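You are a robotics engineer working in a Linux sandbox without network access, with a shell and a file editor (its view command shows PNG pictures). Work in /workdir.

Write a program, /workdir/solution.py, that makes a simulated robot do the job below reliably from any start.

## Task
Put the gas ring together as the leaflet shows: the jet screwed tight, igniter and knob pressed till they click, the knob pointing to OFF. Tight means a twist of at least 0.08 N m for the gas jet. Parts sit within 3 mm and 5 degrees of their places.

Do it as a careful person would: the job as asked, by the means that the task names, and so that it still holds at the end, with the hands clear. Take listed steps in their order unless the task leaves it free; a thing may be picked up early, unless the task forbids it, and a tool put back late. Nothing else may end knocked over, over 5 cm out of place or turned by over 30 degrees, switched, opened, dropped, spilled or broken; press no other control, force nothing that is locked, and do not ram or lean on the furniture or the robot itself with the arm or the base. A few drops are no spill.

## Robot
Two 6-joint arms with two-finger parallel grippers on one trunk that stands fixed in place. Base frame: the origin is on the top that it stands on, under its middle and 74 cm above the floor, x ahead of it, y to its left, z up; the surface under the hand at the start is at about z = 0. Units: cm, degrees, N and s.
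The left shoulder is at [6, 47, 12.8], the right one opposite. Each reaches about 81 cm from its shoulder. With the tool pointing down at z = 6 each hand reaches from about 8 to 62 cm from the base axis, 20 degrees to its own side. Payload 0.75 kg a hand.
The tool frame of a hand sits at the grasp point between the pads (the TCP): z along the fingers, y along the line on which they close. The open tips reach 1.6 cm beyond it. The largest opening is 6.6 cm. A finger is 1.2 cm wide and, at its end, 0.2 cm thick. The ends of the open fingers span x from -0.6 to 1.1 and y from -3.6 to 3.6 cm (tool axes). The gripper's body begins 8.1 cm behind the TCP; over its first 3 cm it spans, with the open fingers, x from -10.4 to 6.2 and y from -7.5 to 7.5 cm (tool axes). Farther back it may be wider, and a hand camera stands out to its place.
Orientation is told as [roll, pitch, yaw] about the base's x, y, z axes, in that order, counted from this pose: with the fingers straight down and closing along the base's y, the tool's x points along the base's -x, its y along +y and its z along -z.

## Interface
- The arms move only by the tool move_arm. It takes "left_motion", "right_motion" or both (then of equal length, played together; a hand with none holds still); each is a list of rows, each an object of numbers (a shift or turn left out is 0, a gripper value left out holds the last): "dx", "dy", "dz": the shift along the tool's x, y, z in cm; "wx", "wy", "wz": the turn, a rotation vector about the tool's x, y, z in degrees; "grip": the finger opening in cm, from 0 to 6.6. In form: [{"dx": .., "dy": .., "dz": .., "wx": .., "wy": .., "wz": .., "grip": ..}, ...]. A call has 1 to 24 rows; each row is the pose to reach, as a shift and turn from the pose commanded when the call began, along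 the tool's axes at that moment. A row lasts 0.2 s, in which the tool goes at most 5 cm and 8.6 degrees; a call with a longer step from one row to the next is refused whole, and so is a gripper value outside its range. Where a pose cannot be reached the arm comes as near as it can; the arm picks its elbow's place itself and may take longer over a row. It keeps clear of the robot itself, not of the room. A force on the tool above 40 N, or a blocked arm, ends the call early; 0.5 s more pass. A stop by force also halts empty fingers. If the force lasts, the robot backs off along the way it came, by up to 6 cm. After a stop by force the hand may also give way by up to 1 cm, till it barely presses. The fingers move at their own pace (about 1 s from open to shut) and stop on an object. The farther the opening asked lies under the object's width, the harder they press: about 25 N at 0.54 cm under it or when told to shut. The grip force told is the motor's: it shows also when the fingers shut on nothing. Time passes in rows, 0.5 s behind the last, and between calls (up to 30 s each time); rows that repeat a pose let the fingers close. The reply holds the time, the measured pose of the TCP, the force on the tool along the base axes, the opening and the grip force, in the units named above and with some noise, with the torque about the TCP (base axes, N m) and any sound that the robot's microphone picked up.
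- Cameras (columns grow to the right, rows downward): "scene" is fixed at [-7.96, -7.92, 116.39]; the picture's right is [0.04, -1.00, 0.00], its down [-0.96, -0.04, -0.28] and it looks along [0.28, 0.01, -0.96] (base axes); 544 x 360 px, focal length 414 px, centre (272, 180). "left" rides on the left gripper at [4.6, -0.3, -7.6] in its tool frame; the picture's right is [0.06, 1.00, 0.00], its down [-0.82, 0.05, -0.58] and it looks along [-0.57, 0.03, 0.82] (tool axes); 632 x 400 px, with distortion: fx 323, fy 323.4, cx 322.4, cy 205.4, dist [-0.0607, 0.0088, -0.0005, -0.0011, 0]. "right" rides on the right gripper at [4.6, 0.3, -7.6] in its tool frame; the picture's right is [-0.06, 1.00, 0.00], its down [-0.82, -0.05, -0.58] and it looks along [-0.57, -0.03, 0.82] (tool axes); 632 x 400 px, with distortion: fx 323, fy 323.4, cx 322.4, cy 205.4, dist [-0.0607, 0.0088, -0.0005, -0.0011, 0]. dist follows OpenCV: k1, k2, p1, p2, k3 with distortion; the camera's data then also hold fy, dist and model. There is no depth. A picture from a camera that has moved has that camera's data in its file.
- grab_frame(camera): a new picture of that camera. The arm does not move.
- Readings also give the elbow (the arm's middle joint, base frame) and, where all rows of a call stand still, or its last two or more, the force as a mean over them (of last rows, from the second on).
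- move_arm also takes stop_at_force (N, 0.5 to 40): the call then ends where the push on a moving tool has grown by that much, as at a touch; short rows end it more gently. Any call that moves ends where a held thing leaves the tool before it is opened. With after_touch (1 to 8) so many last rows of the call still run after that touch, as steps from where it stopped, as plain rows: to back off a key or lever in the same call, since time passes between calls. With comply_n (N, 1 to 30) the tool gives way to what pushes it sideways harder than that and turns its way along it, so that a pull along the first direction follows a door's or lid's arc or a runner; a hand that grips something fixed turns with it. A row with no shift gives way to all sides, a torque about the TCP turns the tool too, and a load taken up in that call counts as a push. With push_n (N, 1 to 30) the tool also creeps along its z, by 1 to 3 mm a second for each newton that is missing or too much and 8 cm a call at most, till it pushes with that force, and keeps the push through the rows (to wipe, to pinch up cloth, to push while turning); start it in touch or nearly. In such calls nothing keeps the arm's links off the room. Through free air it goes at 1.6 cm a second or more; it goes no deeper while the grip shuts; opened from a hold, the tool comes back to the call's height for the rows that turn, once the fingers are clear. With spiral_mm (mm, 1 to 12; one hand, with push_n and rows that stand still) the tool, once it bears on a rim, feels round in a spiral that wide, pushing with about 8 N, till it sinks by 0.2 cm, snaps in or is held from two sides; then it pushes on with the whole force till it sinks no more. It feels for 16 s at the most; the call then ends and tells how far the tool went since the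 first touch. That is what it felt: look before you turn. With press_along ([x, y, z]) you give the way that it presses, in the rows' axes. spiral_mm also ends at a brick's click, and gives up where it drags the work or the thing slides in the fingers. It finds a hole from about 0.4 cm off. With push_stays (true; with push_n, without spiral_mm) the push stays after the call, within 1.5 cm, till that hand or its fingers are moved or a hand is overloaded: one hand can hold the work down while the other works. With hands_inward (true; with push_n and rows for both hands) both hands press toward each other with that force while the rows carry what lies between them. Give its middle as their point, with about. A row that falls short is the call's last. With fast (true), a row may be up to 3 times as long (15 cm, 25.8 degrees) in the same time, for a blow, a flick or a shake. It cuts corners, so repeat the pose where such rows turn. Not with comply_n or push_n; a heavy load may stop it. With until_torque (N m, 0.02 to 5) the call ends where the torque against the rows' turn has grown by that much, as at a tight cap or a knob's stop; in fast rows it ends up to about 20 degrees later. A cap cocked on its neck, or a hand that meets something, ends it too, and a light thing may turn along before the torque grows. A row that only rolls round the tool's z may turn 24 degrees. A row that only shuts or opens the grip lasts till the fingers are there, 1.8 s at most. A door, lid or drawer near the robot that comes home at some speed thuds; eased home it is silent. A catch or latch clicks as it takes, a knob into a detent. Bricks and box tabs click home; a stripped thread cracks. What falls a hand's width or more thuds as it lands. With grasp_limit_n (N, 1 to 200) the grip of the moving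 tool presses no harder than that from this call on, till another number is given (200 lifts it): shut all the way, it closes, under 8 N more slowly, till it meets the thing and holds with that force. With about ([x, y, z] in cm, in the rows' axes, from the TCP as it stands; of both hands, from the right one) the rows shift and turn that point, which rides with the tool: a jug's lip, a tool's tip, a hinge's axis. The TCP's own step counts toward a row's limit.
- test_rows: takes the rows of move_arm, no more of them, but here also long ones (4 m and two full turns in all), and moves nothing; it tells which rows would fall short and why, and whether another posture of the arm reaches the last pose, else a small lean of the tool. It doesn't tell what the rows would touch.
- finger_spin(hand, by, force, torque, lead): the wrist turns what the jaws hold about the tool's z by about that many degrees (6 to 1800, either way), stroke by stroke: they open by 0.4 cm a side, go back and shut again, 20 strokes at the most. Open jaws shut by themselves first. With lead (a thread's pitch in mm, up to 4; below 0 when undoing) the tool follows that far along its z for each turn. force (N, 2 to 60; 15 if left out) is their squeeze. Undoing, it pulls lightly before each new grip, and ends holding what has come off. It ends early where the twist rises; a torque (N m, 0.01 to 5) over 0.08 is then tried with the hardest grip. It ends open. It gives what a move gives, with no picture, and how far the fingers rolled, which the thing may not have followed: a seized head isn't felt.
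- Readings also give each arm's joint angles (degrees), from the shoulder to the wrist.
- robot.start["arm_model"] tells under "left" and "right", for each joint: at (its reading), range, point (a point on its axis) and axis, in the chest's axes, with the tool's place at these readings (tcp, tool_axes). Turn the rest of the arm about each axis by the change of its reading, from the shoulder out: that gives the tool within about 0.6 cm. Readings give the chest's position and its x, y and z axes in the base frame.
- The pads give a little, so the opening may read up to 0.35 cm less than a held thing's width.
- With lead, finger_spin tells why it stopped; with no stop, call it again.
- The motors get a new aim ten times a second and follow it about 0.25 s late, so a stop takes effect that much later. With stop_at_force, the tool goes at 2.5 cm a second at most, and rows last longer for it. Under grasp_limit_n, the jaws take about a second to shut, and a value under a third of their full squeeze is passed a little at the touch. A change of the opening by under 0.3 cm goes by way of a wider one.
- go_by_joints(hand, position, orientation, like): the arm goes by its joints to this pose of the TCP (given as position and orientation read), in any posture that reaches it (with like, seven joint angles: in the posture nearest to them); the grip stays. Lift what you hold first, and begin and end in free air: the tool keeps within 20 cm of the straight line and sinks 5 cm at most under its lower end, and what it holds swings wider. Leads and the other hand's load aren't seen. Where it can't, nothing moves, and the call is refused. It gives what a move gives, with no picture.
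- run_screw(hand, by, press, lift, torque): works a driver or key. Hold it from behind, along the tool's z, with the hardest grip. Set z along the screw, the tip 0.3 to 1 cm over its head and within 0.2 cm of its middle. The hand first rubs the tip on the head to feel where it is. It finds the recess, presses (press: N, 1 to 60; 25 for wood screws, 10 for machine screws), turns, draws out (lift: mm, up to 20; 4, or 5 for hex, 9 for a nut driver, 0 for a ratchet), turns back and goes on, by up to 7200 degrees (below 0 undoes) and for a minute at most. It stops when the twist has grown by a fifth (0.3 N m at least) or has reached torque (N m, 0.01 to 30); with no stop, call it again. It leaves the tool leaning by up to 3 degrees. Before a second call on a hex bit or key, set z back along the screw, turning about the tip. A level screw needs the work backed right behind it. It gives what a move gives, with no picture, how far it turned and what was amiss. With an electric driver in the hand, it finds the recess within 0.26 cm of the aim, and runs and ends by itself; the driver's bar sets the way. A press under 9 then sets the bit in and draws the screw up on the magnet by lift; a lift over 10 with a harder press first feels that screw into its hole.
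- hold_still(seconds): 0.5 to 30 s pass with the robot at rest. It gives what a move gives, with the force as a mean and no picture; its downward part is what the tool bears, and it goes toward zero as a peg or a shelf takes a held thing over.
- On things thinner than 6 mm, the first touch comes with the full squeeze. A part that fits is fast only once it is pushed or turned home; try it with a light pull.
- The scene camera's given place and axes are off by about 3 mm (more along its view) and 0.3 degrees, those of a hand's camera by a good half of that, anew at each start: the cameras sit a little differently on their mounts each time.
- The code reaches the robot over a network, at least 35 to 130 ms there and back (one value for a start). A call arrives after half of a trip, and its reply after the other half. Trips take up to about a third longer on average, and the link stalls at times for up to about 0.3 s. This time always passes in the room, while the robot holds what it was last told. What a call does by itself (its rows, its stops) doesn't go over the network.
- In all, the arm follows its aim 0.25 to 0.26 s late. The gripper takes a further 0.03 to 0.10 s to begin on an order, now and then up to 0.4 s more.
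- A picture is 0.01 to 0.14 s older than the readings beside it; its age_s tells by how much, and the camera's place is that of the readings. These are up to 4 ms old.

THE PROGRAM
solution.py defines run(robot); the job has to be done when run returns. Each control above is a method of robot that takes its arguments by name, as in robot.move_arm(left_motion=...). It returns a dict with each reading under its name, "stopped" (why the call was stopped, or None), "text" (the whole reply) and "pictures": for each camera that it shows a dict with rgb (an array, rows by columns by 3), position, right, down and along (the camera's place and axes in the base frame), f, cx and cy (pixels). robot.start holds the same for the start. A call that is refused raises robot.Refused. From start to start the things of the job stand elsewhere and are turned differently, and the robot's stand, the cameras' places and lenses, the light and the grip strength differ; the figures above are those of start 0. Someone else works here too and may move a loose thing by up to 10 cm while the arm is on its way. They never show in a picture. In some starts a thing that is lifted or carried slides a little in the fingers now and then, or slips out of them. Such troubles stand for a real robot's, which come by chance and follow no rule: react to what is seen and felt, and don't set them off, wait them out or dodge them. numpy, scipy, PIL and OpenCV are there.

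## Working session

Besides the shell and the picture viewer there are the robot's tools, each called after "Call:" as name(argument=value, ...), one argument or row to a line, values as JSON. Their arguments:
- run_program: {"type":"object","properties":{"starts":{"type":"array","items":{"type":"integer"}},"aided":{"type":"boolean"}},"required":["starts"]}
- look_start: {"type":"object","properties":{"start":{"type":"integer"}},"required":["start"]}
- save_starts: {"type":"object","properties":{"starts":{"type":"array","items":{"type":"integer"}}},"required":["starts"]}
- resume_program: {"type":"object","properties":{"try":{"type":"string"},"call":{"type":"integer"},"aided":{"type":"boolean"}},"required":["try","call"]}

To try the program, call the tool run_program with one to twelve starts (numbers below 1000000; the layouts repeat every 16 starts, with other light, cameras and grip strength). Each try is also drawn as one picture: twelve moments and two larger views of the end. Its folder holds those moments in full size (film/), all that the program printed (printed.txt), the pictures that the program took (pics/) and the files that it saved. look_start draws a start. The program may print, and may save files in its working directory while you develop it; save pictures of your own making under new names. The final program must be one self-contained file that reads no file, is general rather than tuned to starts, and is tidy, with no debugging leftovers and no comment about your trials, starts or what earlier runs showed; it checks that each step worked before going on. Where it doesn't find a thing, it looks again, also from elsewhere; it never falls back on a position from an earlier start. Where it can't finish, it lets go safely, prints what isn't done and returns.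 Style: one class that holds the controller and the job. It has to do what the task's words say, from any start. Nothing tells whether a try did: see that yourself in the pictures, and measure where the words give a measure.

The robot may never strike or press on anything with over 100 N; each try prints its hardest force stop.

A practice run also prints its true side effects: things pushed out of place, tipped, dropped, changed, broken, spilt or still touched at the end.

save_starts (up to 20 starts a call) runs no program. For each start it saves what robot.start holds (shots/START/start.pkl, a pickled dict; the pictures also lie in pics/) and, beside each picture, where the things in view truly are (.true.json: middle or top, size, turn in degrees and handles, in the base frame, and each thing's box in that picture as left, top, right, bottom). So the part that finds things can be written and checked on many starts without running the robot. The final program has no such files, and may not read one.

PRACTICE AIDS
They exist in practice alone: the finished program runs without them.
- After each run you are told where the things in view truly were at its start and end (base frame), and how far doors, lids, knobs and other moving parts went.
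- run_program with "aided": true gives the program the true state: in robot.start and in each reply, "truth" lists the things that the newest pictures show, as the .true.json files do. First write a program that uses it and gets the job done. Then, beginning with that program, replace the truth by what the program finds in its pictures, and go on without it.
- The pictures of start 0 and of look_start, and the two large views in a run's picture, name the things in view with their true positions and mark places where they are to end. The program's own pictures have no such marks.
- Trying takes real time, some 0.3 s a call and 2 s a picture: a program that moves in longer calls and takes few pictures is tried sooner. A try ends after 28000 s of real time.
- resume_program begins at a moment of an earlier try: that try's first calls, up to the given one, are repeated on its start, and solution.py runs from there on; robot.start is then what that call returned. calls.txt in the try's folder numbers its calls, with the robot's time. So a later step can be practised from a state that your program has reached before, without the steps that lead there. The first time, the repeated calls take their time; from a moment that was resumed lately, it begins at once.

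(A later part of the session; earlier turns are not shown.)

```bash
cd /workdir; cat src/d_vision.py src/d_world.py src/e_ctrl.py
```

```text
# ---------------------------------------------------------------- matching edges


def tones(rgb):
    """Log brightness, yellowness and redness."""
    r, g, b = np.moveaxis(np.log(rgb + 6), -1, 0)
    return (r + g + b) / 3, g - b, r - g


def ramp(value, low, high):
    return np.clip((value - low) / (high - low), 0, 1)


def edge_profiles(view, uv, edges, reach):
    """Strength of a fitting edge at whole-pixel steps (-reach .. reach) along the normal of each edge point."""
    steps = np.arange(-reach - 2, reach + 3.0)
    line = uv[:, None] + edges.normals[:, None] * steps[:, None]
    across = 0.8 * edges.normals[:, None, ::-1] * [1, -1]
    rgb = (sample(view.rgb, line - across) + sample(view.rgb, line) + sample(view.rgb, line + across)) / 3
    free = sample(view.free, line) > 0.99
    strength = np.linalg.norm(rgb[:, 3:-1] - rgb[:, 1:-3], axis=2)
    light, yellow, red = (tone[:, :-4] - tone[:, 4:] for tone in tones(rgb))
    gate = np.ones_like(strength)
    for colour, change in (("black", -2.5 * light), ("brass", 3 * yellow), ("red", 3 * red)):
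        sign = ((edges.behind == colour).astype(float) - (edges.ahead == colour))[:, None]
        gate = np.where(sign != 0, ramp(sign * change, 0.1, 0.7), gate)
    level = rgb.mean((1, 2))[:, None] + 40
    return strength, gate * (free[:, :-4] & free[:, 4:]) * np.tanh(3 * strength / level)


def find_edges(view, uv, edges, reach):
    """For each edge point the offset of the best edge along its normal, and how clear that edge is (0 to 1)."""
    strength, score = edge_profiles(view, uv, edges, reach + 1)
    before, here, after = strength[:, :-2], strength[:, 1:-1], strength[:, 2:]
    steps = np.arange(-reach, reach + 1.0)
    score = score[:, 1:-1] * ((here >= before) & (here > after))
    best = np.argmax(score * np.exp(-0.7 * (steps / reach) ** 2), 1)
    rows = np.arange(len(uv))
    a, b, c = before[rows, best], here[rows, best], after[rows, best]
    return steps[best] + np.clip(0.5 * (a - c) / np.minimum(a - 2 * b + c, -1e-6), -0.5, 0.5), score[rows, best]


def trust(edges):
    """Outlines between two colours count fully, creases within one colour little."""
    return np.where(edges.behind != edges.ahead, 1.0, np.where(edges.open, 0.35, 0.15))


def fit_edges(sights, start, prior, reaches=(8, 5, 3, 2), spacing=4.0):
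    """Fits parameters to the pictures. Each sight is (view, solids, parameters -> pose in the camera, hiders);
    prior(parameters) gives further residuals in standard deviations.
    Returns the parameters, their covariance, and for each sight the share and count of its outline that is matched."""
    x = np.array(start, float)
    for reach in reaches:
        found = []
        for view, solids, place, hiders in sights:
            edges = visible_edges(solids, view, place(x), spacing, hiders)
            uv = to_pixels(view, apply(place(x), edges.points))
            offset, score = find_edges(view, uv, edges, reach)
            found.append(Record(view=view, place=place, edges=edges, score=score, aim=uv + offset[:, None] * edges.normals))

        def misses(p):
            return [np.sum((to_pixels(f.view, apply(f.place(p), f.edges.points)) - f.aim) * f.edges.normals, 1) for f in found]

        weight = np.concatenate([f.score * trust(f.edges) for f in found]) / EDGE_NOISE ** 2
        for scale in (0.5 * reach, 0.3 * reach, 0.22 * reach):
            now, extra = np.concatenate(misses(x)), prior(x)
            slope = np.array([np.r_[np.concatenate(misses(x + d)) - now, prior(x + d) - extra] for d in 1e-3 * np.eye(len(x))]).T / 1e-3
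            w = np.r_[weight * (2.0 / reach) / (1 + (now / scale) ** 2) ** 2, np.ones(len(extra))]
            information = slope.T @ (slope * w[:, None]) + 1e-6 * np.eye(len(x))
            x = x - np.linalg.solve(information, slope.T @ (w * np.r_[now, extra]))
    shares = []
    for f, miss in zip(found, misses(x)):
        outline = trust(f.edges) == 1
        matched = outline & (np.abs(miss) < 1.0) & (f.score > 0.12)
        shares.append(Record(share=matched.sum() / max(outline.sum(), 1), count=int(matched.sum())))
    return x, np.linalg.inv(information), shares


EDGE_NOISE = 0.8


def tone_slopes(view, blur):
    if blur not in view.slopes:
        tone = np.dstack(tones(cv2.GaussianBlur(view.rgb, (0, 0), blur))).astype(np.float32)
        clear = cv2.erode(view.free, np.ones((2 * int(1.5 * blur + 1) + 1,) * 2, np.uint8))[..., None]
        view.slopes[blur] = [cv2.Sobel(tone, cv2.CV_32F, *way, scale=blur / 3.2) * clear for way in ((1, 0), (0, 1))]
    return view.slopes[blur]


def search_shift(view, solids, in_camera, radius, step=2.0, hiders=(), spacing=7.0):
    """Slides a thing's outline over the picture. Returns its score (0 to 1) and its pose at the best place."""
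    edges = visible_edges(solids, view, in_camera, spacing, hiders)
    use = trust(edges) > 0.2
    if use.sum() < 6:
        return 0.0, in_camera
    grid = np.arange(-int(radius / step), int(radius / step) + 1) * step
    shifts = np.array([(u, v) for u in grid for v in grid if np.hypot(u, v) <= radius + 1e-6])
    where = to_pixels(view, apply(in_camera, edges.points[use]))[:, None] + shifts
    along_u, along_v = (sample(slope, where) for slope in tone_slopes(view, 0.6 * step))
    normals = edges.normals[use]
    rise = along_u * normals[:, 0, None, None] + along_v * normals[:, 1, None, None]
    response = np.sqrt(rise ** 2 @ np.array([1.0, 6.0, 6.0]))
    for colour, change in (("black", 0.6 * rise[..., 0]), ("brass", -0.8 * rise[..., 1]), ("red", -rise[..., 2])):
        sign = ((edges.behind[use] == colour).astype(float) - (edges.ahead[use] == colour))[:, None]
        response = np.where(sign != 0, np.maximum(sign * change, 0), response)
    weight = trust(edges)[use]
    scores = weight @ np.tanh(3.5 * response) / weight.sum()
    best = int(np.argmax(scores))
    middle = np.median(where[:, len(shifts) // 2], 0)
    a, b = camera_rays(view, [middle, middle + shifts[best]])
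    return float(scores[best]), pose(axes=swing(a, b)) @ in_camera


# ---------------------------------------------------------------- room and clearance

ROOMY = 1.5


def distance_to(solid, points):
    """Distance of points from a solid; below zero inside."""
    if solid.faces is not None:
        return (points @ solid.faces[0].T - solid.faces[1]).max(1)
    local = points - solid.at
    p = np.c_[np.hypot(local[:, 0], local[:, 1]), local[:, 2]][:, None] - solid.profile
    side = np.roll(solid.profile, -1, 0) - solid.profile
    along = np.clip(np.sum(p * side, 2) / np.sum(side * side, 1), 0, 1)
    distance = np.linalg.norm(p - along[..., None] * side, axis=2).min(1)
    crossed = ((p[..., 1] > 0) != (p[..., 1] > side[:, 1])) & (p[..., 0] < p[..., 1] * side[:, 0] / (side[:, 1] + 1e-12))
    return np.where(crossed.sum(1) % 2, -distance, distance)


def clearance(spheres, obstacles):
    """Least gap (ROOMY at most) between spheres (x, y, z, radius) and obstacles (solids, pose)."""
    least, reach = ROOMY, spheres[:, 3:] + ROOMY
    for solids, T in obstacles:
        local = (spheres[:, :3] - T[:3, 3]) @ T[:3, :3]
        low, high = np.array([s.low for s in solids]), np.array([s.high for s in solids])
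        near = np.flatnonzero(np.all((local + reach > low.min(0)) & (local - reach < high.max(0)), 1))
        if len(near):
            touches = np.all(((local + reach)[near, None] > low) & ((local - reach)[near, None] < high), 2)
            for number in np.flatnonzero(touches.any(0)):
                some = near[touches[:, number]]
                least = min(least, (distance_to(solids[number], local[some]) - spheres[some, 3]).min())
    return least


def moved(T, spheres):
    return np.c_[apply(T, spheres[:, :3]), spheres[:, 3]]


HAND_BODY = np.array([(x, y, -9.8, 2.7) for x in (-1.7, 1.7) for y in (-6, -3, 0, 3, 6)]
                     + [(5.3, y, -8.3, 2.0) for y in (-0.6, 0.6)] + [(-9, y, -12.2, 3.6) for y in (-1, 1)]
                     + [(-5, 0, -12.5, 2.8), (0, 0, -14, 4.0), (0, 0, -19.5, 4.3)])
FINGER = np.array([(x0 + (x1 - x0) * u, y0 + (y1 - y0) * v, z, radius)
                   for z, x0, x1, y0, y1, radius in ((1.55, -0.15, 0.85, 0.05, 0.15, 0.05), (1.0, -0.35, 0.95, 0.05, 0.4, 0.05),
                                                     (0.3, -0.6, 1.1, 0.1, 0.7, 0.05), (-0.6, -0.9, 1.25, 0.2, 1.1, 0.1),
                                                     (-1.7, -1.3, 1.45, 0.3, 1.6, 0.2), (-2.9, -1.7, 1.7, 0.5, 2.1, 0.3),
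                                                     (-4.2, -2.2, 2.3, 0.7, 2.5, 0.5), (-5.6, -2.6, 2.7, 1.0, 2.3, 0.9))
                   for u in (0, 0.5, 1) for v in (0, 1)])


def finger_spheres(width):
    one = FINGER + (0, width / 2, 0, 0)
    return np.vstack([one, one * (1, -1, 1, 1)])


def arm_spheres(hand, q, carried):
    """Spheres that fill the arm and its hand; carried are further ones that ride on the tool."""
    upper, fore, _, _, tool = arm_frames(hand, q)
    links = [(*apply(upper, (x, 0, z)), 4.6) for x, z in ((0, 12), (0, 18), (0, 24), (0, 29.5), (6, 30))]
    links += [(*apply(fore, (0, 0, z)), 4.3) for z in (6, 12, 18, 24)]
    return np.vstack([links, moved(tool, np.vstack([HAND_BODY, carried]))])


def surface_spheres(solids, radius):
    points = edge_candidates(solids, np.array([0, 0, 1e3]), 1.5)[0]
    return np.c_[points, np.full(len(points), radius)]


def joint_strain(q):
    """How awkward a posture is: 0 for an easy one, infinite for one that the arm cannot hold."""
    if q is None:
        return np.inf
    room = np.minimum(q - JOINT_LOW, JOINT_HIGH - q)
    if room.min() < 3 or q[2] < 26 or q[4] < 14 or abs(q[3]) > 110:
        return np.inf
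    return float(np.sum(ramp(12 - room, 0, 9) ** 2) + 2 * ramp(50 - q[2], 0, 24) ** 2 + ramp(40 - q[4], 0, 26) ** 2
                 + 0.3 * (q[3] / 60) ** 2 + 0.15 * (q[5] / 120) ** 2)


TABLE = [block("wood", upright(rectangle(-60, 140, -140, 140), -30, 0))]
BOARD_TOP = 1.0
BOARD = [block("blue", upright(rectangle(-15, 15, -12.5, 12.5), 0, BOARD_TOP), loop(rectangle(-15, 15, -12.5, 12.5), BOARD_TOP))]
LEAFLET = [block("paper", [(x, y, z) for x, z in ((-9.65, 0), (9.65, 0), (0, 26.5)) for y in (-21, 21)])]
WALL = [block("wall", upright(rectangle(-100, 150, 0, 40), 0, 120))]
MAST = [lathe("robot", [(0, 0), (6, 0), (6, 6), (3, 12), (3, 70), (0, 70)])]
PEDESTALS = [lathe("robot", [(0, 0), (11, 0), (11, 2.2), (7, 2.2), (7, 10), (5.5, 17), (0, 17)], shoulder(hand)[:2]) for hand in HANDS]


class Trouble(Exception):
    """A step did not work out."""


class GasRingFitter:
    """Drives both arms and puts the gas ring together."""

    def __init__(self, robot):
        self.robot = robot
        self.reply = robot.start
        self.offsets = {hand: np.zeros(6) for hand in HANDS}
        self.mount = dict(CAMERA_MOUNT)
        self.command = {hand: self.read_pose(hand) for hand in HANDS}
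        self.command_known = dict.fromkeys(HANDS, False)
        self.pushed = {hand: np.zeros(6) for hand in HANDS}
        self.masks = {}
        self.base = None
        self.base_sightings = []
        self.heard = ""
        self.setup()

    # ------------------------------------------------------------ readings

    def read_pose(self, hand):
        return pose(self.reply[hand + "_position"], tool_axes(self.reply[hand + "_orientation"]))

    def motor_angles(self, hand, read=None):
        q = joints_for(hand, self.read_pose(hand) if read is None else read)
        return np.delete(self.reply[hand + "_joint angles"], 2) if q is None else q

    def joints(self, hand):
        """The true joint angles: the motors' readings and their calibrated offsets."""
        return self.motor_angles(hand) + self.offsets[hand]

    def tool(self, hand):
        return forward(hand, self.joints(hand))

    def width(self, hand):
        return float(self.reply[hand + "_width"])

    def force(self, hand):
        return np.array(self.reply[hand + "_contact_force"], float)

    def note(self, reply):
        self.reply = reply
        self.heard += " ".join(line for line in reply["text"].lower().splitlines() if "sound" in line or "heard" in line)
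        return reply

    # ------------------------------------------------------------ moving

    def play(self, hand, commands, grip=None, **options):
        """Sends commanded poses as rows. True if the arm went through all of them."""
        start, rows = self.command[hand], []
        for T in commands:
            local = inverse(start) @ T
            rows.append(dict(zip(("dx", "dy", "dz", "wx", "wy", "wz"), map(float, np.r_[local[:3, 3], rotation_vector(local)]))))
            if grip is not None:
                rows[-1]["grip"] = float(grip)
        reply = self.note(self.robot.move_arm(**{hand + "_motion": rows}, **options))
        through = not reply["stopped"] and "out of reach" not in reply["text"]
        if through and not {"push_n", "comply_n"} & set(options):
            self.command[hand] = commands[-1]
        else:
            self.lose_command(hand)
        return through

    def lose_command(self, hand):
        self.command[hand] = self.read_pose(hand)
        self.command_known[hand] = False
        self.pushed[hand] = np.zeros(6)

    def regain_command(self, hand):
        """In free air: gives the arm an absolute command, so that the rows' origin is known again."""
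        q = self.motor_angles(hand)
        T = forward(hand, q - friction_band(hand, q)[0])
        angles = Rotation.from_matrix(T[:3, :3] @ TOOL_DOWN).as_euler("xyz", degrees=True)
        self.note(self.robot.go_by_joints(hand=hand, position=T[:3, 3].tolist(), orientation=angles.tolist(),
                                          like=list(self.reply[hand + "_joint angles"])))
        self.command[hand], self.command_known[hand] = T, True

    def lead_for(self, hand, q, way):
        """How far each joint trails its command while it moves that way."""
        sag, half = friction_band(hand, q)
        return sag - 0.85 * way * half

    def follow(self, hand, path, grip=None, step=3.5, **options):
        """Runs through true joint angles, with the commands led so that sag and friction cancel."""
        here = self.motor_angles(hand)
        commanded = joints_for(hand, self.command[hand])
        trail = np.zeros(6) if commanded is None else here - commanded
        aims, previous, way = [], here, self.pushed[hand].copy()
        sag = friction_band(hand, here)[0]
        for q in path:
            q = q - self.offsets[hand]
            reach = difference(forward(hand, q), forward(hand, previous))
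            count = int(np.ceil(max(np.linalg.norm(reach[:3]) / step, np.abs(q - previous).max() / 6.0,
                                    np.linalg.norm(reach[3:]) / 6.0, 1e-6)))
            moves = np.abs(q - previous) > 0.03
            again = moves & (np.sign(q - previous) == way)
            way = np.where(moves, np.sign(q - previous), way)
            for between in np.linspace(previous, q, count + 1)[1:]:
                now = friction_band(hand, between)[0]
                trail, sag = trail + now - sag, now
                lead = self.lead_for(hand, between, way)
                loaded = again & (way * (trail - lead) < 0) & (np.abs(q - here).max() < 2)
                trail = np.where(moves & ~loaded, lead, trail)
                aims.append(forward(hand, between - trail))
            previous = q
        commands = [self.command[hand]]
        for aim in aims:
            gap = difference(aim, commands[-1])
            count = int(np.ceil(max(np.linalg.norm(gap[:3]) / 4.8, np.linalg.norm(gap[3:]) / 8.3, 1e-6)))
            commands += [nudged(commands[-1], gap * (i + 1) / count) for i in range(count)]
        for first in range(1, len(commands), 24):
            if not self.play(hand, commands[first:first + 24], grip, **options):
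                return False
        self.pushed[hand] = way
        return True

    def line(self, hand, goal, start=None, spacing=1.0):
        """Joint angles along the straight line to a tool pose, or None where the arm cannot follow it."""
        start = self.tool(hand) if start is None else start
        gap = difference(goal, start)
        count = int(np.ceil(max(np.linalg.norm(gap[:3]) / spacing, np.linalg.norm(gap[3:]) / 5, 1e-6)))
        path = [joints_for(hand, nudged(start, gap * (i + 1) / count)) for i in range(count)]
        return None if any(q is None for q in path) else path

    def glide(self, hand, goal, spacing=1.0, **options):
        path = self.line(hand, goal, spacing=spacing)
        if path is None:
            raise Trouble("the %s arm does not reach" % hand)
        return self.follow(hand, path, **options)

    def creep(self, hand, step):
        """A small step of some joints. A joint that turns back may fall short, but does not overshoot."""
        q, commanded = self.motor_angles(hand), joints_for(hand, self.command[hand])
        if commanded is None:
            raise Trouble("the %s arm is at the end of its reach" % hand)
        way = np.sign(step) * (np.abs(step) > 0.02)
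        sag, half = friction_band(hand, q)
        onward, afresh = commanded + step * np.abs(way), q + step - sag + 0.65 * way * half
        self.pushed[hand] = np.where(way == 0, self.pushed[hand], way)
        aim = np.where(way * (afresh - onward) > 0, afresh, onward)
        count = int(np.ceil(max(np.abs(aim - commanded).max() / 1.5, 1)))
        return self.play(hand, [forward(hand, between) for between in np.linspace(commanded, aim, count + 1)[1:]])

    def steer(self, hand, goal, point, within=0.03, slack=0.15, tries=8):
        """Brings a point of the tool to where it lies with the tool at goal, within slack in height.
        The wrist has least friction, so it makes the sideways corrections; the shoulder alone sets the height."""
        for _ in range(tries):
            q = self.joints(hand)
            miss = difference(goal @ pose(point), forward(hand, q) @ pose(point))
            if np.linalg.norm(miss[:2]) < within and abs(miss[2]) < slack and abs(miss[5]) < 0.4:
                return True
            joints, axes = ([1, 3, 4, 5], [0, 1, 2, 5]) if abs(miss[2]) > 0.7 * slack else ([3, 4, 5], [0, 1, 5])
            step = np.zeros(6)
            step[joints] = np.linalg.lstsq(jacobian(hand, q, point)[np.ix_(axes, joints)], miss[axes], rcond=1e-2)[0]
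            if not self.creep(hand, step):
                raise Trouble("the %s hand met something" % hand)
        return np.linalg.norm(apply(goal, point)[:2] - apply(self.tool(hand), point)[:2]) < 3 * within

    def sink(self, hand, depth):
        """Lowers the hand a little by the shoulder alone, so that it cannot stray sideways."""
        step = np.zeros(6)
        step[1] = -depth / jacobian(hand, self.joints(hand))[2, 1]
        return self.creep(hand, step)

    def push(self, hand, depth, step=0.3, **options):
        """Moves the command straight down (up, if depth is below zero)."""
        count = int(np.ceil(abs(depth) / step))
        return self.play(hand, [shifted(self.command[hand], -depth * (i + 1) / count * EZ) for i in range(count)], **options)

    def set_grip(self, hand, opening, **options):
        self.play(hand, [self.command[hand]], opening, **options)
        return self.width(hand)

    # ------------------------------------------------------------ looking

    def look(self, hand):
        """A picture of that hand's camera, at its calibrated place, with the fingers masked."""
        view = make_view(self.robot.grab_frame(camera=hand)["pictures"][hand])
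        view.hand, view.width = hand, self.width(hand)
        view.angles = self.motor_angles(hand, view.T @ inverse(CAMERA_MOUNT[hand]))
        return self.place_view(view)

    def place_view(self, view):
        view.tool = forward(view.hand, view.angles + self.offsets[view.hand])
        view.T = view.tool @ self.mount[view.hand]
        key = (view.hand, round(view.width, 1))
        if key not in self.masks:
            height, width = view.free.shape
            rays = camera_rays(view, np.mgrid[0:height:2, 0:width:2][::-1].reshape(2, -1).T + 0.5)
            mount = self.mount[view.hand]
            clear = cast(finger_solids(key[1], True), mount[:3, 3], rays @ mount[:3, :3].T)[1] < 0
            clear = cv2.resize(clear.reshape((height + 1) // 2, -1).astype(np.float32), (width, height), interpolation=cv2.INTER_NEAREST)
            self.masks[key] = cv2.erode(clear, np.ones((3, 3), np.uint8))
        view.free, view.slopes = self.masks[key], {}
        return view

    # ------------------------------------------------------------ calibration

    def calibrate_mount(self, hand, views):
        """Where the camera sits on the hand, from the edges of the fingers."""
        sights = [(Record(**{**vars(view), "free": np.ones_like(view.free)}), finger_solids(view.width),
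                   lambda x: inverse(nudged(CAMERA_MOUNT[hand], x)), ()) for view in views]
        step, _, _ = fit_edges(sights, np.zeros(6), lambda x: x / [0.12, 0.12, 0.12, 0.17, 0.17, 0.17], (20, 12, 6, 3, 2), 5)
        self.mount[hand] = nudged(CAMERA_MOUNT[hand], step)
        self.masks = {}

    def see_base(self, view, solids, radius, hiders=()):
        """The base's pose in the camera, with its covariance, or None. radius: how far off it may be, in pixels."""
        seen = inverse(view.T) @ self.base
        if radius > 8:
            rolls = (-6, -3, 0, 3, 6) if radius > 30 else (0,)
            seen = max((search_shift(view, solids, turned(EZ, roll) @ seen, radius, 4, hiders, 10) for roll in rolls),
                       key=lambda found: found[0])[1]
        spread = np.array([1, 1, 1, 3, 3, 3]) * (1 if radius > 8 else 0.15)
        reaches = (12, 8, 5, 3, 2, 2) if radius > 8 else (6, 4, 2, 2)
        step, covariance, (match,) = fit_edges([(view, solids, lambda x: pose(x[:3], rotation(x[3:])) @ seen, hiders)],
                                               np.zeros(6), lambda x: x / spread, reaches)
        if match.share < 0.6 or match.count < 60:
            return None
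        return Record(hand=view.hand, angles=view.angles, seen=pose(step[:3], rotation(step[3:])) @ seen,
                      covariance=covariance, match=match)

    def solve_offsets(self):
        """The joint offsets of both arms and the base's place that explain all sightings of the base best."""
        slack = np.diag(np.square([0.04, 0.04, 0.04, 0.12, 0.12, 0.12]))
        scales = [np.linalg.inv(np.linalg.cholesky(s.covariance + slack)) for s in self.base_sightings]

        def misses(x):
            base = pose((x[12], x[13], 0), rotation(x[14] * EZ))
            out = [x[:12] / np.tile([1.0, 0.5, 1.0, 2.5, 2.0, 3.5], 2), (x[12:] - self.base_from_scene) / [0.8, 0.8, 1.0]]
            for s, scale in zip(self.base_sightings, scales):
                camera = forward(s.hand, s.angles + (x[:6] if s.hand == "left" else x[6:12])) @ self.mount[s.hand]
                off = inverse(camera) @ base @ inverse(s.seen)
                out.append(scale @ np.r_[off[:3, 3], rotation_vector(off)])
            return np.concatenate(out)

        start = np.r_[self.offsets["left"], self.offsets["right"], self.base[:2, 3], heading(self.base[:2, 0])]
        fit = least_squares(misses, start, loss="soft_l1", f_scale=2.0)
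        self.offsets = {"left": fit.x[:6], "right": fit.x[6:12]}
        self.base = pose((*fit.x[12:14], 0), rotation(fit.x[14] * EZ))
        return fit
```

```bash
cd /workdir; cat src/f_plan.py src/g_see.py exp.py exp2.py dev.py solution.py mont.py t16.py t17.py
```

```text
    # ------------------------------------------------------------ planning

    def obstacles(self, without=None):
        fixed = [(TABLE + MAST + PEDESTALS, np.eye(4)), (WALL, pose((0, self.wall, 0))), (BASE, self.base), (LEAFLET, self.leaflet)]
        return (fixed + [(BOARD, T) for T in self.boards]
                + [(PARTS[name].solids, T) for name, T in self.places.items() if name != without])

    def carried(self, hand, width=None):
        """Spheres for the fingers and for what they hold."""
        spheres, load = finger_spheres(self.width(hand) if width is None else width), self.load[hand]
        return np.vstack([spheres, moved(load.in_tool, surface_spheres(PARTS[load.name].solids, 0.1))]) if load else spheres

    def gap(self, hand, postures, carried, obstacles, mind_other_arm=False):
        spheres = np.vstack([arm_spheres(hand, q, carried) for q in postures])
        least = clearance(spheres, obstacles)
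        if mind_other_arm:
            other = OTHER[hand]
            theirs = arm_spheres(other, self.joints(other), finger_spheres(self.width(other))[::6])
            least = min(least, (cdist(spheres[:, :3], theirs[:, :3]) - spheres[:, 3:] - theirs[:, 3]).min() - 1.5)
        return least

    def route(self, hand, goal, width=None):
        """Joint angles to pass on the way to the posture goal, or None."""
        start, carried, obstacles = self.joints(hand), self.carried(hand, width), self.obstacles()
        ends = [self.gap(hand, [q], carried, obstacles, True) for q in (start, goal)]

        def free(a, b):
            count = int(np.abs((b - a) * (1.1, 1.1, 0.8, 0.4, 0.4, 0.2)).max() / 1.2) + 2
            wanted = min([1.2] + [end - 0.15 for end, q in zip(ends, (start, goal)) if q is a or q is b])
            postures = np.linspace(a, b, count)
            return all(self.gap(hand, postures[first::4], carried, obstacles, True) > wanted for first in (2, 0, 1, 3) if first < count)

        def raised(q, height, inward=0.0):
            T = forward(hand, q)
            outward = unit((T[:3, 3] - shoulder(hand)) * (1, 1, 0))
            for lean in range(0, 41, 5):
                turn = (lean if q[2] < 90 else -lean) * np.cross(outward, EZ)
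                lifted = joints_for(hand, nudged(T, np.r_[height * EZ - inward * outward, turn]))
                if joint_strain(lifted) < 2:
                    return lifted
            return q

        options = [[]]
        for up, down in ((3, 3), (7, 3), (3, 7), (7, 7), (12, 12)):
            first, last = raised(start, up), raised(goal, down)
            options += [[first, last], [first, raised((first + last) / 2, 2, 8), last]]
        chance = np.random.default_rng(1)
        for _ in range(80):
            first, last = (raised(q, chance.uniform(1, 12), chance.uniform(-2, 6)) for q in (start, goal))
            between = [first + (last - first) * share + chance.normal(0, (6, 0, 0, 0, 8, 25))
                       for share in np.sort(chance.uniform(0.1, 0.9, chance.integers(1, 3)))]
            options.append([first, *(raised(q, chance.uniform(0, 10), chance.uniform(-6, 18)) for q in between), last])
        for via in options:
            stops = [start, *via, goal]
            if all(joint_strain(q) < np.inf for q in via) and all(free(a, b) for a, b in zip(stops, stops[1:])):
                return stops[1:]
        return None

    def travel(self, hand, goal, grip=None):
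        """Takes the tool through free air to the pose goal."""
        q = joints_for(hand, goal)
        if not self.command_known[hand]:
            self.regain_command(hand)
        path = None if q is None else self.route(hand, q, grip)
        if path is None and q is not None and self.park(OTHER[hand]):
            path = self.route(hand, q, grip)
        if path is None:
            raise Trouble("no free way for the %s arm" % hand)
        if not self.follow(hand, path, grip):
            raise Trouble("the %s arm was stopped on its way" % hand)

    def park(self, hand):
        """Takes the arm aside. True if it had to move."""
        goal = pose((35, 41 * SIDE[hand], 22), TOOL_DOWN)
        if np.linalg.norm(self.tool(hand)[:3, 3] - goal[:3, 3]) < 3:
            return False
        if not self.command_known[hand]:
            self.regain_command(hand)
        path = self.route(hand, joints_for(hand, goal))
        return path is not None and self.follow(hand, path)

    def grasps(self, name):
        """Ways to hold a part, with the tool's pose in the part's frame."""
        for grip in PARTS[name].holds:
            for yaw, tilt in itertools.product(grip.yaws, grip.tilts):
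                tool = pose(grip.point, rotation(yaw * EZ) @ rotation(tilt * EY) @ TOOL_DOWN) @ pose((-grip.pad, 0, -PAD_Z))
                yield Record(hold=grip, yaw=yaw, tilt=tilt, tool=tool)

    def stroke_cost(self, hand, T, rise, width, obstacles):
        """What it costs to come down by rise to the tool pose T with that opening; infinite where that cannot be done."""
        postures = [joints_for(hand, shifted(T, share * rise)) for share in (0, 0.3, 1)]
        strain = max(joint_strain(q) for q in postures)
        if strain == np.inf:
            return strain
        gap = self.gap(hand, postures, finger_spheres(width), obstacles)
        return strain + 1.5 * ramp(0.8 - gap, 0, 0.8) ** 2 if gap > 0.03 else np.inf

    @staticmethod
    def way_up(T):
        """The steepest way along which open fingers at T slide off what lies between them."""
        return unit(EZ - T[2, 1] * T[:3, 1])

    def plan_move(self, name, start, goals, tilt_limit=90, hands=HANDS, shunned=()):
        """The best hand, grasp and goal to take a part from the pose start to one of the poses goals, or None."""
        part, obstacles, options = PARTS[name], self.obstacles(name), []
        for hand, grasp in itertools.product(hands, self.grasps(name)):
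            T = start @ grasp.tool
            if abs(grasp.tilt) <= tilt_limit and T[2, 2] < -0.3 and abs(T[2, 1]) < 0.45:
                cost = (grasp.tilt / 25) ** 2 + 8 * T[2, 1] ** 2 + joint_strain(joints_for(hand, T))
                cost += sum(2.0 * (hand == h and abs(wrap(heading(T[:3, 1]) - way, 180)) < 35) for h, way in shunned)
                if cost < np.inf:
                    options.append((cost, hand, grasp, T))
        best, endings = None, {}
        for cost, hand, grasp, T in sorted(options, key=lambda option: option[0]):
            if best and cost > best.cost:
                break
            key = (hand, grasp.tilt) if part.round else (hand, grasp.tilt, grasp.yaw, id(grasp.hold))
            if key not in endings:
                endings[key] = self.plan_ending(hand, name, grasp.tool, grasp.hold, goals)
            if endings[key]:
                cost += endings[key].cost + self.stroke_cost(hand, T, HOVER * self.way_up(T), grasp.hold.opening, obstacles)
                if cost < (best.cost if best else np.inf):
                    best = Record(cost=cost, hand=hand, grasp=grasp, goal=endings[key].goal)
        return best

    def plan_ending(self, hand, name, tool, grip, goals):
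        """The best goal and turn to set down a part that is held with the tool at that pose in its frame, or None."""
        part, obstacles, best = PARTS[name], self.obstacles(name), None
        options = [(joint_strain(joints_for(hand, goal @ turned(EZ, turn) @ tool)), goal, turn) for goal in goals for turn in part.turns]
        for cost, goal, turn in sorted(options, key=lambda option: option[0]):
            if cost >= (best.cost / 2 if best else np.inf):
                break
            T = goal @ turned(EZ, turn)
            cost += self.stroke_cost(hand, T @ tool, (part.entry + 2) * EZ, min(grip.width + 1.0, 6.6), obstacles)
            if cost < (best.cost if best else np.inf):
                best = Record(cost=cost, goal=goal, pose=T)
        return best

    # ------------------------------------------------------------ measuring

    def hiders(self, view, without=None):
        """What may stand between this camera and the thing named without."""
        back = inverse(view.T)
        things = [(PARTS[name].solids, back @ T) for name, T in self.places.items() if name != without]
        things += [] if without is None else [(BASE, back @ self.base)]
        things = [(solids, T) for solids, T in things if T[2, 3] > 0 and np.hypot(*T[:2, 3]) < 1.5 * T[2, 3] + 15]
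        load = self.load.get(view.hand)
        if load and load.name != without:
            things.append((PARTS[load.name].solids, inverse(self.mount[view.hand]) @ load.in_tool))
        return things

    def refine(self, name, T, views, spread, reaches=(8, 5, 3, 2, 2), axes=np.eye(3), hidden=True, pivot=None):
        """Fits a part's pose to pictures. spread: how far it may be off along and about axes.
        The pose holds for the last picture; the others may be out by the calibration's error."""
        part = PARTS[name]
        middle = pose(part.height / 2 * EZ if pivot is None else pivot)
        start, back = T @ middle, inverse(middle)

        def place(x):
            return nudged(start, np.r_[axes @ x[:3], axes @ x[3:6]]) @ back

        def in_view(number):
            camera, slack = inverse(views[number].T), slice(6 + 3 * number, 9 + 3 * number)
            return lambda x: camera @ shifted(place(x), x[slack] if number < len(views) - 1 else 0)

        spread = np.r_[spread, np.full(3 * len(views) - 3, 0.12)]
        sights = [(view, part.solids, in_view(n), self.hiders(view, name) if hidden else ()) for n, view in enumerate(views)]
        x, covariance, matches = fit_edges(sights, np.zeros(len(spread)), lambda x: x / spread, reaches, 4.0 if part.radius > 5 else 2.5)
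        return Record(T=place(x), step=x[:6], error=np.sqrt(np.diag(covariance))[:6], matches=matches, share=matches[-1].share)

    def slid_to_fit(self, name, T, view, distance):
        """The pose, up to that far from T at the same height, where the part's outline fits the picture best."""
        part, seen = PARTS[name], inverse(view.T) @ T
        radius = distance * view.lens[0, 0] / np.linalg.norm(seen[:3, 3])
        score, found = search_shift(view, part.solids, seen, radius, max(2.0, radius / 20), self.hiders(view, name), 4.0 + part.radius / 2)
        middle = apply(T, part.height / 2 * EZ)
        pixel = to_pixels(view, apply(found, [part.height / 2 * EZ]))
        return score, shifted(T, on_level(view, pixel, middle[2])[0] - middle)

    def measure_load(self, hand, view):
        """Where the held part sits between the fingers. It can pitch about the line between their tips."""
        load = self.load[hand]
        tips = np.array([load.hold.pad, 0, 1.3])
        fits = []
        for pitch in (0, -3, 3, -7, 7, -12, 12):
            start = pose(tips) @ turned(EY, pitch) @ pose(-tips) @ load.in_tool
            fits.append(self.refine(load.name, view.tool @ start, [view], (0.2, 0.08, 0.12, 1.5, 4, 2), (12, 8, 5, 3, 2, 2),
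                                    view.tool[:3, :3], False, apply(inverse(start), tips)))
            if fits[-1].share > 0.68:
                break
        fit = max(fits, key=lambda fit: fit.share)
        load.in_tool = inverse(view.tool) @ fit.T
        return fit

    def measure_base(self, view):
        """The base's pose as this picture shows it, or None."""
        camera, hiders = inverse(view.T), self.hiders(view)
        sights = [(view, BASE, lambda x: camera @ nudged(self.base, x), hiders)]
        for name in self.fitted:
            on_base = inverse(self.base) @ self.places[name]
            sights.append((view, PARTS[name].solids, lambda x, T=on_base: camera @ nudged(self.base, x) @ T,
                           self.hiders(view, name)))
        x, covariance, matches = fit_edges(sights, np.zeros(6), lambda x: x / (0.3, 0.3, 0.15, 0.3, 0.3, 0.6), (10, 6, 4, 2, 2))
        return Record(T=nudged(self.base, x), step=x, error=np.sqrt(np.diag(covariance)), matches=matches)
import sys; sys.path.insert(0,'/workdir')
from dev import *
class X(GasRingFitter):
    def setup(s):
        if hasattr(super(),'setup'): super().setup()
        s.f=open('log.txt','w'); s.views=[]; s.rec=[]; s.truth={}; s.tag=''; s.ncall=0; s.upd(s.robot.start)
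    def log(s,*a): print(*a,file=s.f,flush=True)
    def upd(s,r):
        for t in r.get('truth') or []: s.truth[t['name']]=t
    def note(s,r):
        s.ncall+=1; s.upd(r); super().note(r)
        ex=[l for l in r['text'].split('\n') if not l.startswith(('left_','right_','right j','left j','chest','time','stops so','hardest'))]
        if ex: s.log('    #%d t=%.1f'%(s.ncall,r['time_s']),ex)
        return r
    def play(s,h,*a,**k):
        ok=super().play(h,*a,**k)
        if s.command_known[h]: s.rec.append((h,s.motor_angles(h),joints_for(h,s.command[h]),s.force(h),s.reply[h+'_wrist_torque']))
        return ok
    def look(s,h):
        s.ncall+=1; v=super().look(h); v.tag=s.tag; v.call=s.ncall; s.views.append(pack(v)); return v
    def state(s,h,msg=''):
        s.log('#%d'%s.ncall,msg,'F',s.force(h),'w',s.width(h),s.reply[h+'_grip_force'])
    def save(s):
        for v in s.views:
            if 'hand' in v: v['tool']=forward(v['hand'],v['angles']+s.offsets[v['hand']]); v['T']=v['tool']@s.mount[v['hand']]
        pickle.dump(dict(rec=s.rec,views=s.views,base=s.base,truth=s.truth,offsets=s.offsets,mount=s.mount),open('data.pkl','wb'))
    def jgo(s,h,T,**k): return s.follow(h,[joints_for(h,T)],**k)
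    def aim(s,h,target,dist,yaw,tilt,lift=0):
        R=rotation(EZ*yaw)@rotation(EY*tilt)@TOOL_DOWN
        cam=pose(axes=R)@s.mount[h]; d=cam[:3,:3]@unit([0,-.25-lift,1])
        return pose(np.array(target)-dist*d-cam[:3,3],R)
    def okq(s,h,T,m=5):
        q=joints_for(h,T); return q is not None and np.all(q>JOINT_LOW+m) and np.all(q<JOINT_HIGH-m) and q[2]>28 and q[4]>25 and abs(q[3])<80
    def quick_calib(s):
        c=s.truth['gas ring base']; s.base=pose((c['centre'][0]+1.7,c['centre'][1],0),rotation(EZ*(c['yaw']+90))); s.base_from_scene=np.r_[s.base[:2,3],c['yaw']+90]
        s.park={h:TT([30,38*SIDE[h],24]) for h in HANDS}
        for h in HANDS: s.regain_command(h); s.jgo(h,s.park[h])
        for h in HANDS:
            V=[]; s.tag='calib'
            for i,(yaw,tilt,dist) in enumerate(((0,10,26),(-50,0,22),(-100,15,24),(45,20,22))):
                yaw*=SIDE[h]
                for dy in np.arange(0,14,2.):
                    T=s.aim(h,s.base[:3,3]+[-5,dy*SIDE[h],6],dist,yaw,tilt,-.1)
                    if s.okq(h,T): break
                s.jgo(h,T,grip=6.6 if i!=1 else 3.5); V.append(s.look(h))
            s.calibrate_mount(h,V)
            for v in V:
                r=s.see_base(s.place_view(v),BASE,50)
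                if r: s.base_sightings.append(r)
                s.log(h,r and r.match)
            s.jgo(h,s.park[h])
        f=s.solve_offsets(); s.log('calib',f.x,'res',np.abs(f.fun[15:]).max(),np.std(f.fun[15:]),'sd',np.sqrt(np.diag(np.linalg.inv(f.jac.T@f.jac))))
import sys; sys.path.insert(0,'/workdir')
from exp import *
class Y(X):
    def setup(s):
        super().setup(); s.places={}; s.load=dict.fromkeys(HANDS); s.fitted=[]; s.boards=[]; s.bt={}; s.upd(s.robot.start)
    def upd(s,r):
        for t in r.get('truth') or []: s.truth[t['name']+('L' if t['name']=='blue board' and t['centre'][1]>5 else '')]=t
    KEEP='offsets mount command command_known pushed base base_sightings base_from_scene places load fitted boards wall leaflet ncall truth'.split()
    def check(s,label,**extra):
        pickle.dump(({k:getattr(s,k) for k in s.KEEP},extra),open(f'state_{s.ncall}.pkl','wb')); s.log('CHECKPOINT',s.ncall,label)
    def restore(s,path):
        d,extra=pickle.load(open('/workdir/runs/'+path,'rb')); vars(s).update(d); s.upd(s.robot.start); return Record(**extra)
    def tpose(s,k):
        t=s.truth[k]; return pose(t['centre'],rotation(EZ*(t['yaw']+90)))@pose((0,0,-PARTS[k].height/2))
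    def begin(s):
        s.quick_calib(); del s.park
        s.wall=s.base[1,3]+66.5; s.leaflet=pose(s.base[:3,3]+[24.5,0,0])
        s.boards=[pose((*t['centre'][:2],0),rotation(EZ*(t['yaw']+90))) for k,t in s.truth.items() if 'board' in k]
        s.places={k:s.tpose(k) for k in PARTS if k in s.truth}
    def shot(s,view,items,label):
        cv2.imwrite(f'o{s.ncall:03d}_{label}.jpg',overlay(view,items,scale=1.5)[::-1,::-1])
    def rel(s,k):
        t=s.truth[k]; c=s.truth['gas ring base']; B=pose((c['centre'][0]+1.7,c['centre'][1],0),rotation(EZ*(c['yaw']+90)))
        return f"{k} {apply(inverse(B),t['centre'])} yaw {t['yaw']-c['yaw']} tilt {t['tilt']} {t['foot_top_z']}"
    def pick(s,name,goals,limit=35,hands=HANDS):
        part=PARTS[name]
        for _ in range(4):
            s.places[name]=s.tpose(name); t0=dict(s.truth[name])
            plan=s.plan_move(name,s.places[name],goals,limit,hands); h=plan.hand; g=plan.grasp
            T=s.places[name]@g.tool; s.log('PICK',name,h,'yaw',g.yaw,'tilt',g.tilt,'cost',plan.cost)
            if s.tool(OTHER[h])[1,3]*SIDE[OTHER[h]]<25: s.park(OTHER[h])
            s.travel(h,shifted(T,HOVER*EZ),g.hold.opening); s.play(h,[s.command[h]]); v=s.look(h)
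            if np.linalg.norm(np.subtract(t0['centre'],s.truth[name]['centre']))<.5: break
        sc,P=s.slid_to_fit(name,s.places[name],v,1.0)
        fit=s.refine(name,P,[v],(.3,.3,.1,.3,.3,5) if t0['tilt']<2 else (.3,.3,.3,10,10,5)); s.log(' seen',sc,difference(fit.T,s.places[name]),fit.error,round(fit.share,2)); s.shot(v,[(part.solids,fit.T)],'hover')
        P=s.places[name]=fit.T; T=P@g.tool
        up=s.way_up(T); s.glide(h,shifted(T,1.9*up)); s.steer(h,shifted(T,1.7*up),(0,0,1),.08,.4); s.glide(h,T,spacing=.5); s.show(h,T,'down'); s.steer(h,T,(0,0,1),.08,.12,3); s.show(h,T,'down')
        s.set_grip(h,0); s.state(h,' shut %s'%difference(T,s.tool(h)))
        s.load[h]=Record(name=name,in_tool=inverse(s.tool(h))@P,hold=g.hold); del s.places[name]
        s.glide(h,shifted(T,3*EZ)); s.state(h,' lifted %s'%difference(shifted(T,3*EZ),s.tool(h))); v=s.look(h); fit=s.measure_load(h,v); s.log(' inhand',fit.step,fit.error,round(fit.share,2),s.truth[name]['tilt']); s.shot(v,[(part.solids,fit.T)],'held')
        return h
    def creep(s,h,step):
        q=s.motor_angles(h); ok=super().creep(h,step)
        if s.verbose: s.log('      creep',step,'got',s.motor_angles(h)-q)
        return ok
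    verbose=False
    def bring(s,h,off=(0,0,0)):
        load=s.load[h]; name=load.name; part=PARTS[name]; seat=s.base@pose(part.seat)
        end=s.plan_ending(h,name,inverse(load.in_tool),load.hold,[seat]); on_base=inverse(s.base)@end.pose
        goal=end.pose@inverse(load.in_tool); s.travel(h,shifted(goal,(part.entry+3.5)*EZ)); s.glide(h,shifted(goal,(part.entry+2)*EZ))
        for i in range(2):
            v=s.look(h); fit=s.measure_load(h,v); b=s.measure_base(v)
            s.log(' load',fit.step,*['%.2f/%d'%(m.share,m.count) for m in fit.matches+b.matches],'base',b.step,'\n  off',difference(fit.T,b.T@on_base),s.rel(name)); s.shot(v,[(part.solids,fit.T),(BASE,b.T)],'bring')
            goal=shifted(b.T@on_base@inverse(load.in_tool),off); pt=load.in_tool[:3,3]; n=s.ncall
            if i==0: s.glide(h,shifted(goal,(part.entry+.9)*EZ)); s.show(h,goal,'glided')
            ok=s.steer(h,shifted(goal,(part.entry+(.6,.25)[i])*EZ),pt,(.06,.03)[i],(.25,.15)[i]); s.show(h,goal,f'steered {ok} {s.ncall-n}')
        return goal,on_base
    def show(s,h,goal,msg):
        L=s.load[h].in_tool if s.load[h] else np.eye(4); s.state(h,f' {msg} {difference(s.tool(h)@L,goal@L)}')
    def release(s,h,on_base,extra=1.2):
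        load=s.load[h]; s.set_grip(h,min(load.hold.width+extra,6.6)); s.load[h]=None; s.places[load.name]=s.base@on_base; s.fitted.append(load.name)
        s.glide(h,shifted(s.tool(h),3.5*EZ)); v=s.look(h); fit=s.refine(load.name,s.places[load.name],[v],(.3,.3,.3,3,3,5)); s.shot(v,[(PARTS[load.name].solids,fit.T)],'done')
        s.log(' RESULT',s.rel(load.name),'seen',fit.step,round(fit.share,2))
import sys,json,glob,pickle,os,time
_src=''.join(open(_f).read() for _f in sorted(glob.glob('/workdir/src/[a-y]_*.py')))
open('/tmp/_all_%d.py'%os.getuid(),'w').write(_src)
exec(compile(_src,'/tmp/_all_%d.py'%os.getuid(),'exec'))
from mont import mont
np.set_printoptions(precision=2,suppress=True,linewidth=200)
def load(path):
    j=json.load(open(path+'.json')); j['rgb']=cv2.imread(path+'.png')[...,::-1]; return make_view(j)
def TT(p,o=(0,0,0)): return pose(p,tool_axes(o))
def overlay(view,items,scale=2,crop=None,gamma=.8,spacing=4,pad=.62):
    im=(255*(view.rgb[...,::-1]/255)**gamma).astype(np.uint8); alluv=[]; cols=[]
    for solids,T in items:
        C=inverse(view.T)@T
        e=visible_edges(solids,view,C,spacing)
        alluv.append(to_pixels(view,apply(C,e.points))); cols+=[(0,0,255) if a!=b else (0,255,0) for a,b in zip(e.behind,e.ahead)]
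    uv=np.vstack(alluv) if alluv else np.zeros((0,2)); size=(int(im.shape[1]*scale),int(im.shape[0]*scale)); M=np.array([[scale,0,(scale-1)/2],[0,scale,(scale-1)/2]],float)
    if crop:
        size=(crop,crop)
        c,w=((uv.min(0)+uv.max(0))/2,max((uv.max(0)-uv.min(0)).max()*pad,16)) if len(uv) else (np.array(im.shape[1::-1])/2,300)
        k=crop/2/w; M=np.array([[k,0,crop/2-c[0]*k],[0,k,crop/2-c[1]*k]])
    im=cv2.warpAffine(im,M,size,flags=cv2.INTER_CUBIC)
    for p,c in zip(uv@M[:,:2].T+M[:,2],cols): cv2.circle(im,tuple((p*16).astype(int)),14,c,-1,cv2.LINE_AA,4)
    return im
def pack(v):
    d=dict(vars(v)); d['rgb']=cv2.imencode('.png',v.rgb.astype(np.uint8))[1]; d['free']=cv2.imencode('.png',(v.free*255).astype(np.uint8))[1]; d['slopes']={}; return d
def unpack(d):
    d=dict(d); d['rgb']=cv2.imdecode(d['rgb'],1).astype(np.float32); d['free']=cv2.imdecode(d['free'],0).astype(np.float32)/255; d['slopes']={}; return Record(**d)
import sys; sys.path.insert(0,'/workdir')
from exp2 import *
def run(robot):
    s=Y(robot); e=s.restore('011_start2/state_128.pkl'); R=[]
    h='left'; s.regain_command(h); s.glide(h,shifted(s.tool(h),1.5*EZ))
    def go(q,tag):
        s.play(h,[forward(h,q)]); R.append((tag,q.copy(),{k:v for k,v in s.reply.items() if k.startswith(h)}))
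    q=joints_for(h,s.command[h])
    for i in range(10): go(q,-1)
    for j,d,n in ((3,.1,8),(4,.1,8),(5,.1,8),(0,.08,8),(2,.2,8),(1,.25,10)):
        for sg in (1,-1):
            for i in range(n): q[j]+=sg*d*(-1 if j in(1,2) else 1); go(q,j)
    pickle.dump(R,open('R.pkl','wb'))
import cv2,numpy as np,sys,glob
def mont(files,out='v/a.png',cols=3,scale=1.0,crop=None,flip=True,gamma=1.0):
    ims=[]
    for f in files:
        im=cv2.imread(f) if isinstance(f,str) else f
        if crop: im=im[crop[1]:crop[3],crop[0]:crop[2]]
        if flip and (not isinstance(f,str) or 'scene' not in f): im=im[::-1,::-1]
        im=cv2.resize(im,None,fx=scale,fy=scale,interpolation=cv2.INTER_CUBIC if scale>=1 else cv2.INTER_AREA)
        if gamma!=1: im=(255*(im/255.)**gamma).astype(np.uint8)
        if isinstance(f,str): cv2.putText(im,f.split('/')[-1][:-4],(3,14),0,0.5,(0,0,255),1)
        ims.append(im)
    H=max(i.shape[0] for i in ims);W=max(i.shape[1] for i in ims)
    ims=[cv2.copyMakeBorder(i,0,H-i.shape[0],0,W-i.shape[1],0) for i in ims]
    while len(ims)%cols: ims.append(np.zeros_like(ims[0]))
    cv2.imwrite(out,np.vstack([np.hstack(ims[i:i+cols]) for i in range(0,len(ims),cols)]))
import json,glob,numpy as np
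def truth(s):
    T={}
    for f in glob.glob(f'/workdir/shots/{s}/pics/*.true.json'):
        j=json.load(open(f))
        j=j if isinstance(j,list) else j.get('things',j)
        for t in j: T[t['name']+('L' if t['name']=='blue board' and t['centre'][1]>5 else '')]=t
    return T
if __name__=='__main__':
  for s in range(8,16):
    T=truth(s); b=T['gas ring base']; l=T.get('leaflet',b)
    print(s,b['centre'][:2],b['yaw'],'leaf',np.round(np.array(l['centre'][:2])-b['centre'][:2],1),l['yaw'],'|',' '.join(f"{k.split()[-1][:4]}({t['centre'][0]:.0f},{t['centre'][1]:.0f},{t['centre'][2]:.1f}{',T%d'%t['tilt'] if t['tilt'] else ''})" for k,t in T.items() if k not in('gas ring base','leaflet')))
from dev import *
from t16 import truth
class Fake:
    def __init__(s,st): s.start=pickle.load(open(f'shots/{st}/start.pkl','rb'))
def world(s,T):
    c=T['gas ring base']; s.base=pose((c['centre'][0]+1.7,c['centre'][1],0),rotation(EZ*(c['yaw']+90))); s.wall=c['centre'][1]+66.5
    s.leaflet=pose(s.base[:3,3]+[24.5,0,0]); s.boards=[pose((*t['centre'][:2],0),rotation(EZ*(t['yaw']+90))) for k,t in T.items() if 'board' in k]
    s.places={k:pose(T[k]['centre'],rotation(EZ*(T[k]['yaw']+90))@rotation(EY*T[k]['tilt']*(T[k]['tilt']>40)))@pose((0,0,-PARTS[k].height/2)) for k in PARTS if k in T}
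    s.load=dict.fromkeys(HANDS)
GasRingFitter.setup=lambda s:None
if __name__=='__main__':
  for st in map(int,sys.argv[1:]):
    s=GasRingFitter(Fake(st)); world(s,truth(st)); out=[]
    for k,p in PARTS.items():
        seat=s.base@pose(p.seat); t=time.time()
        if k in s.places:
            b=s.plan_move(k,s.places[k],[seat],0 if k=='gas jet' else 35)
            out.append(f"{k.split()[-1]}:"+(f"{b.hand[0]}{b.grasp.tilt} c{b.cost:.1f}" if b else 'NONE')+f" {time.time()-t:.1f}s")
        s.places[k]=seat
    print(st,' | '.join(out))
```

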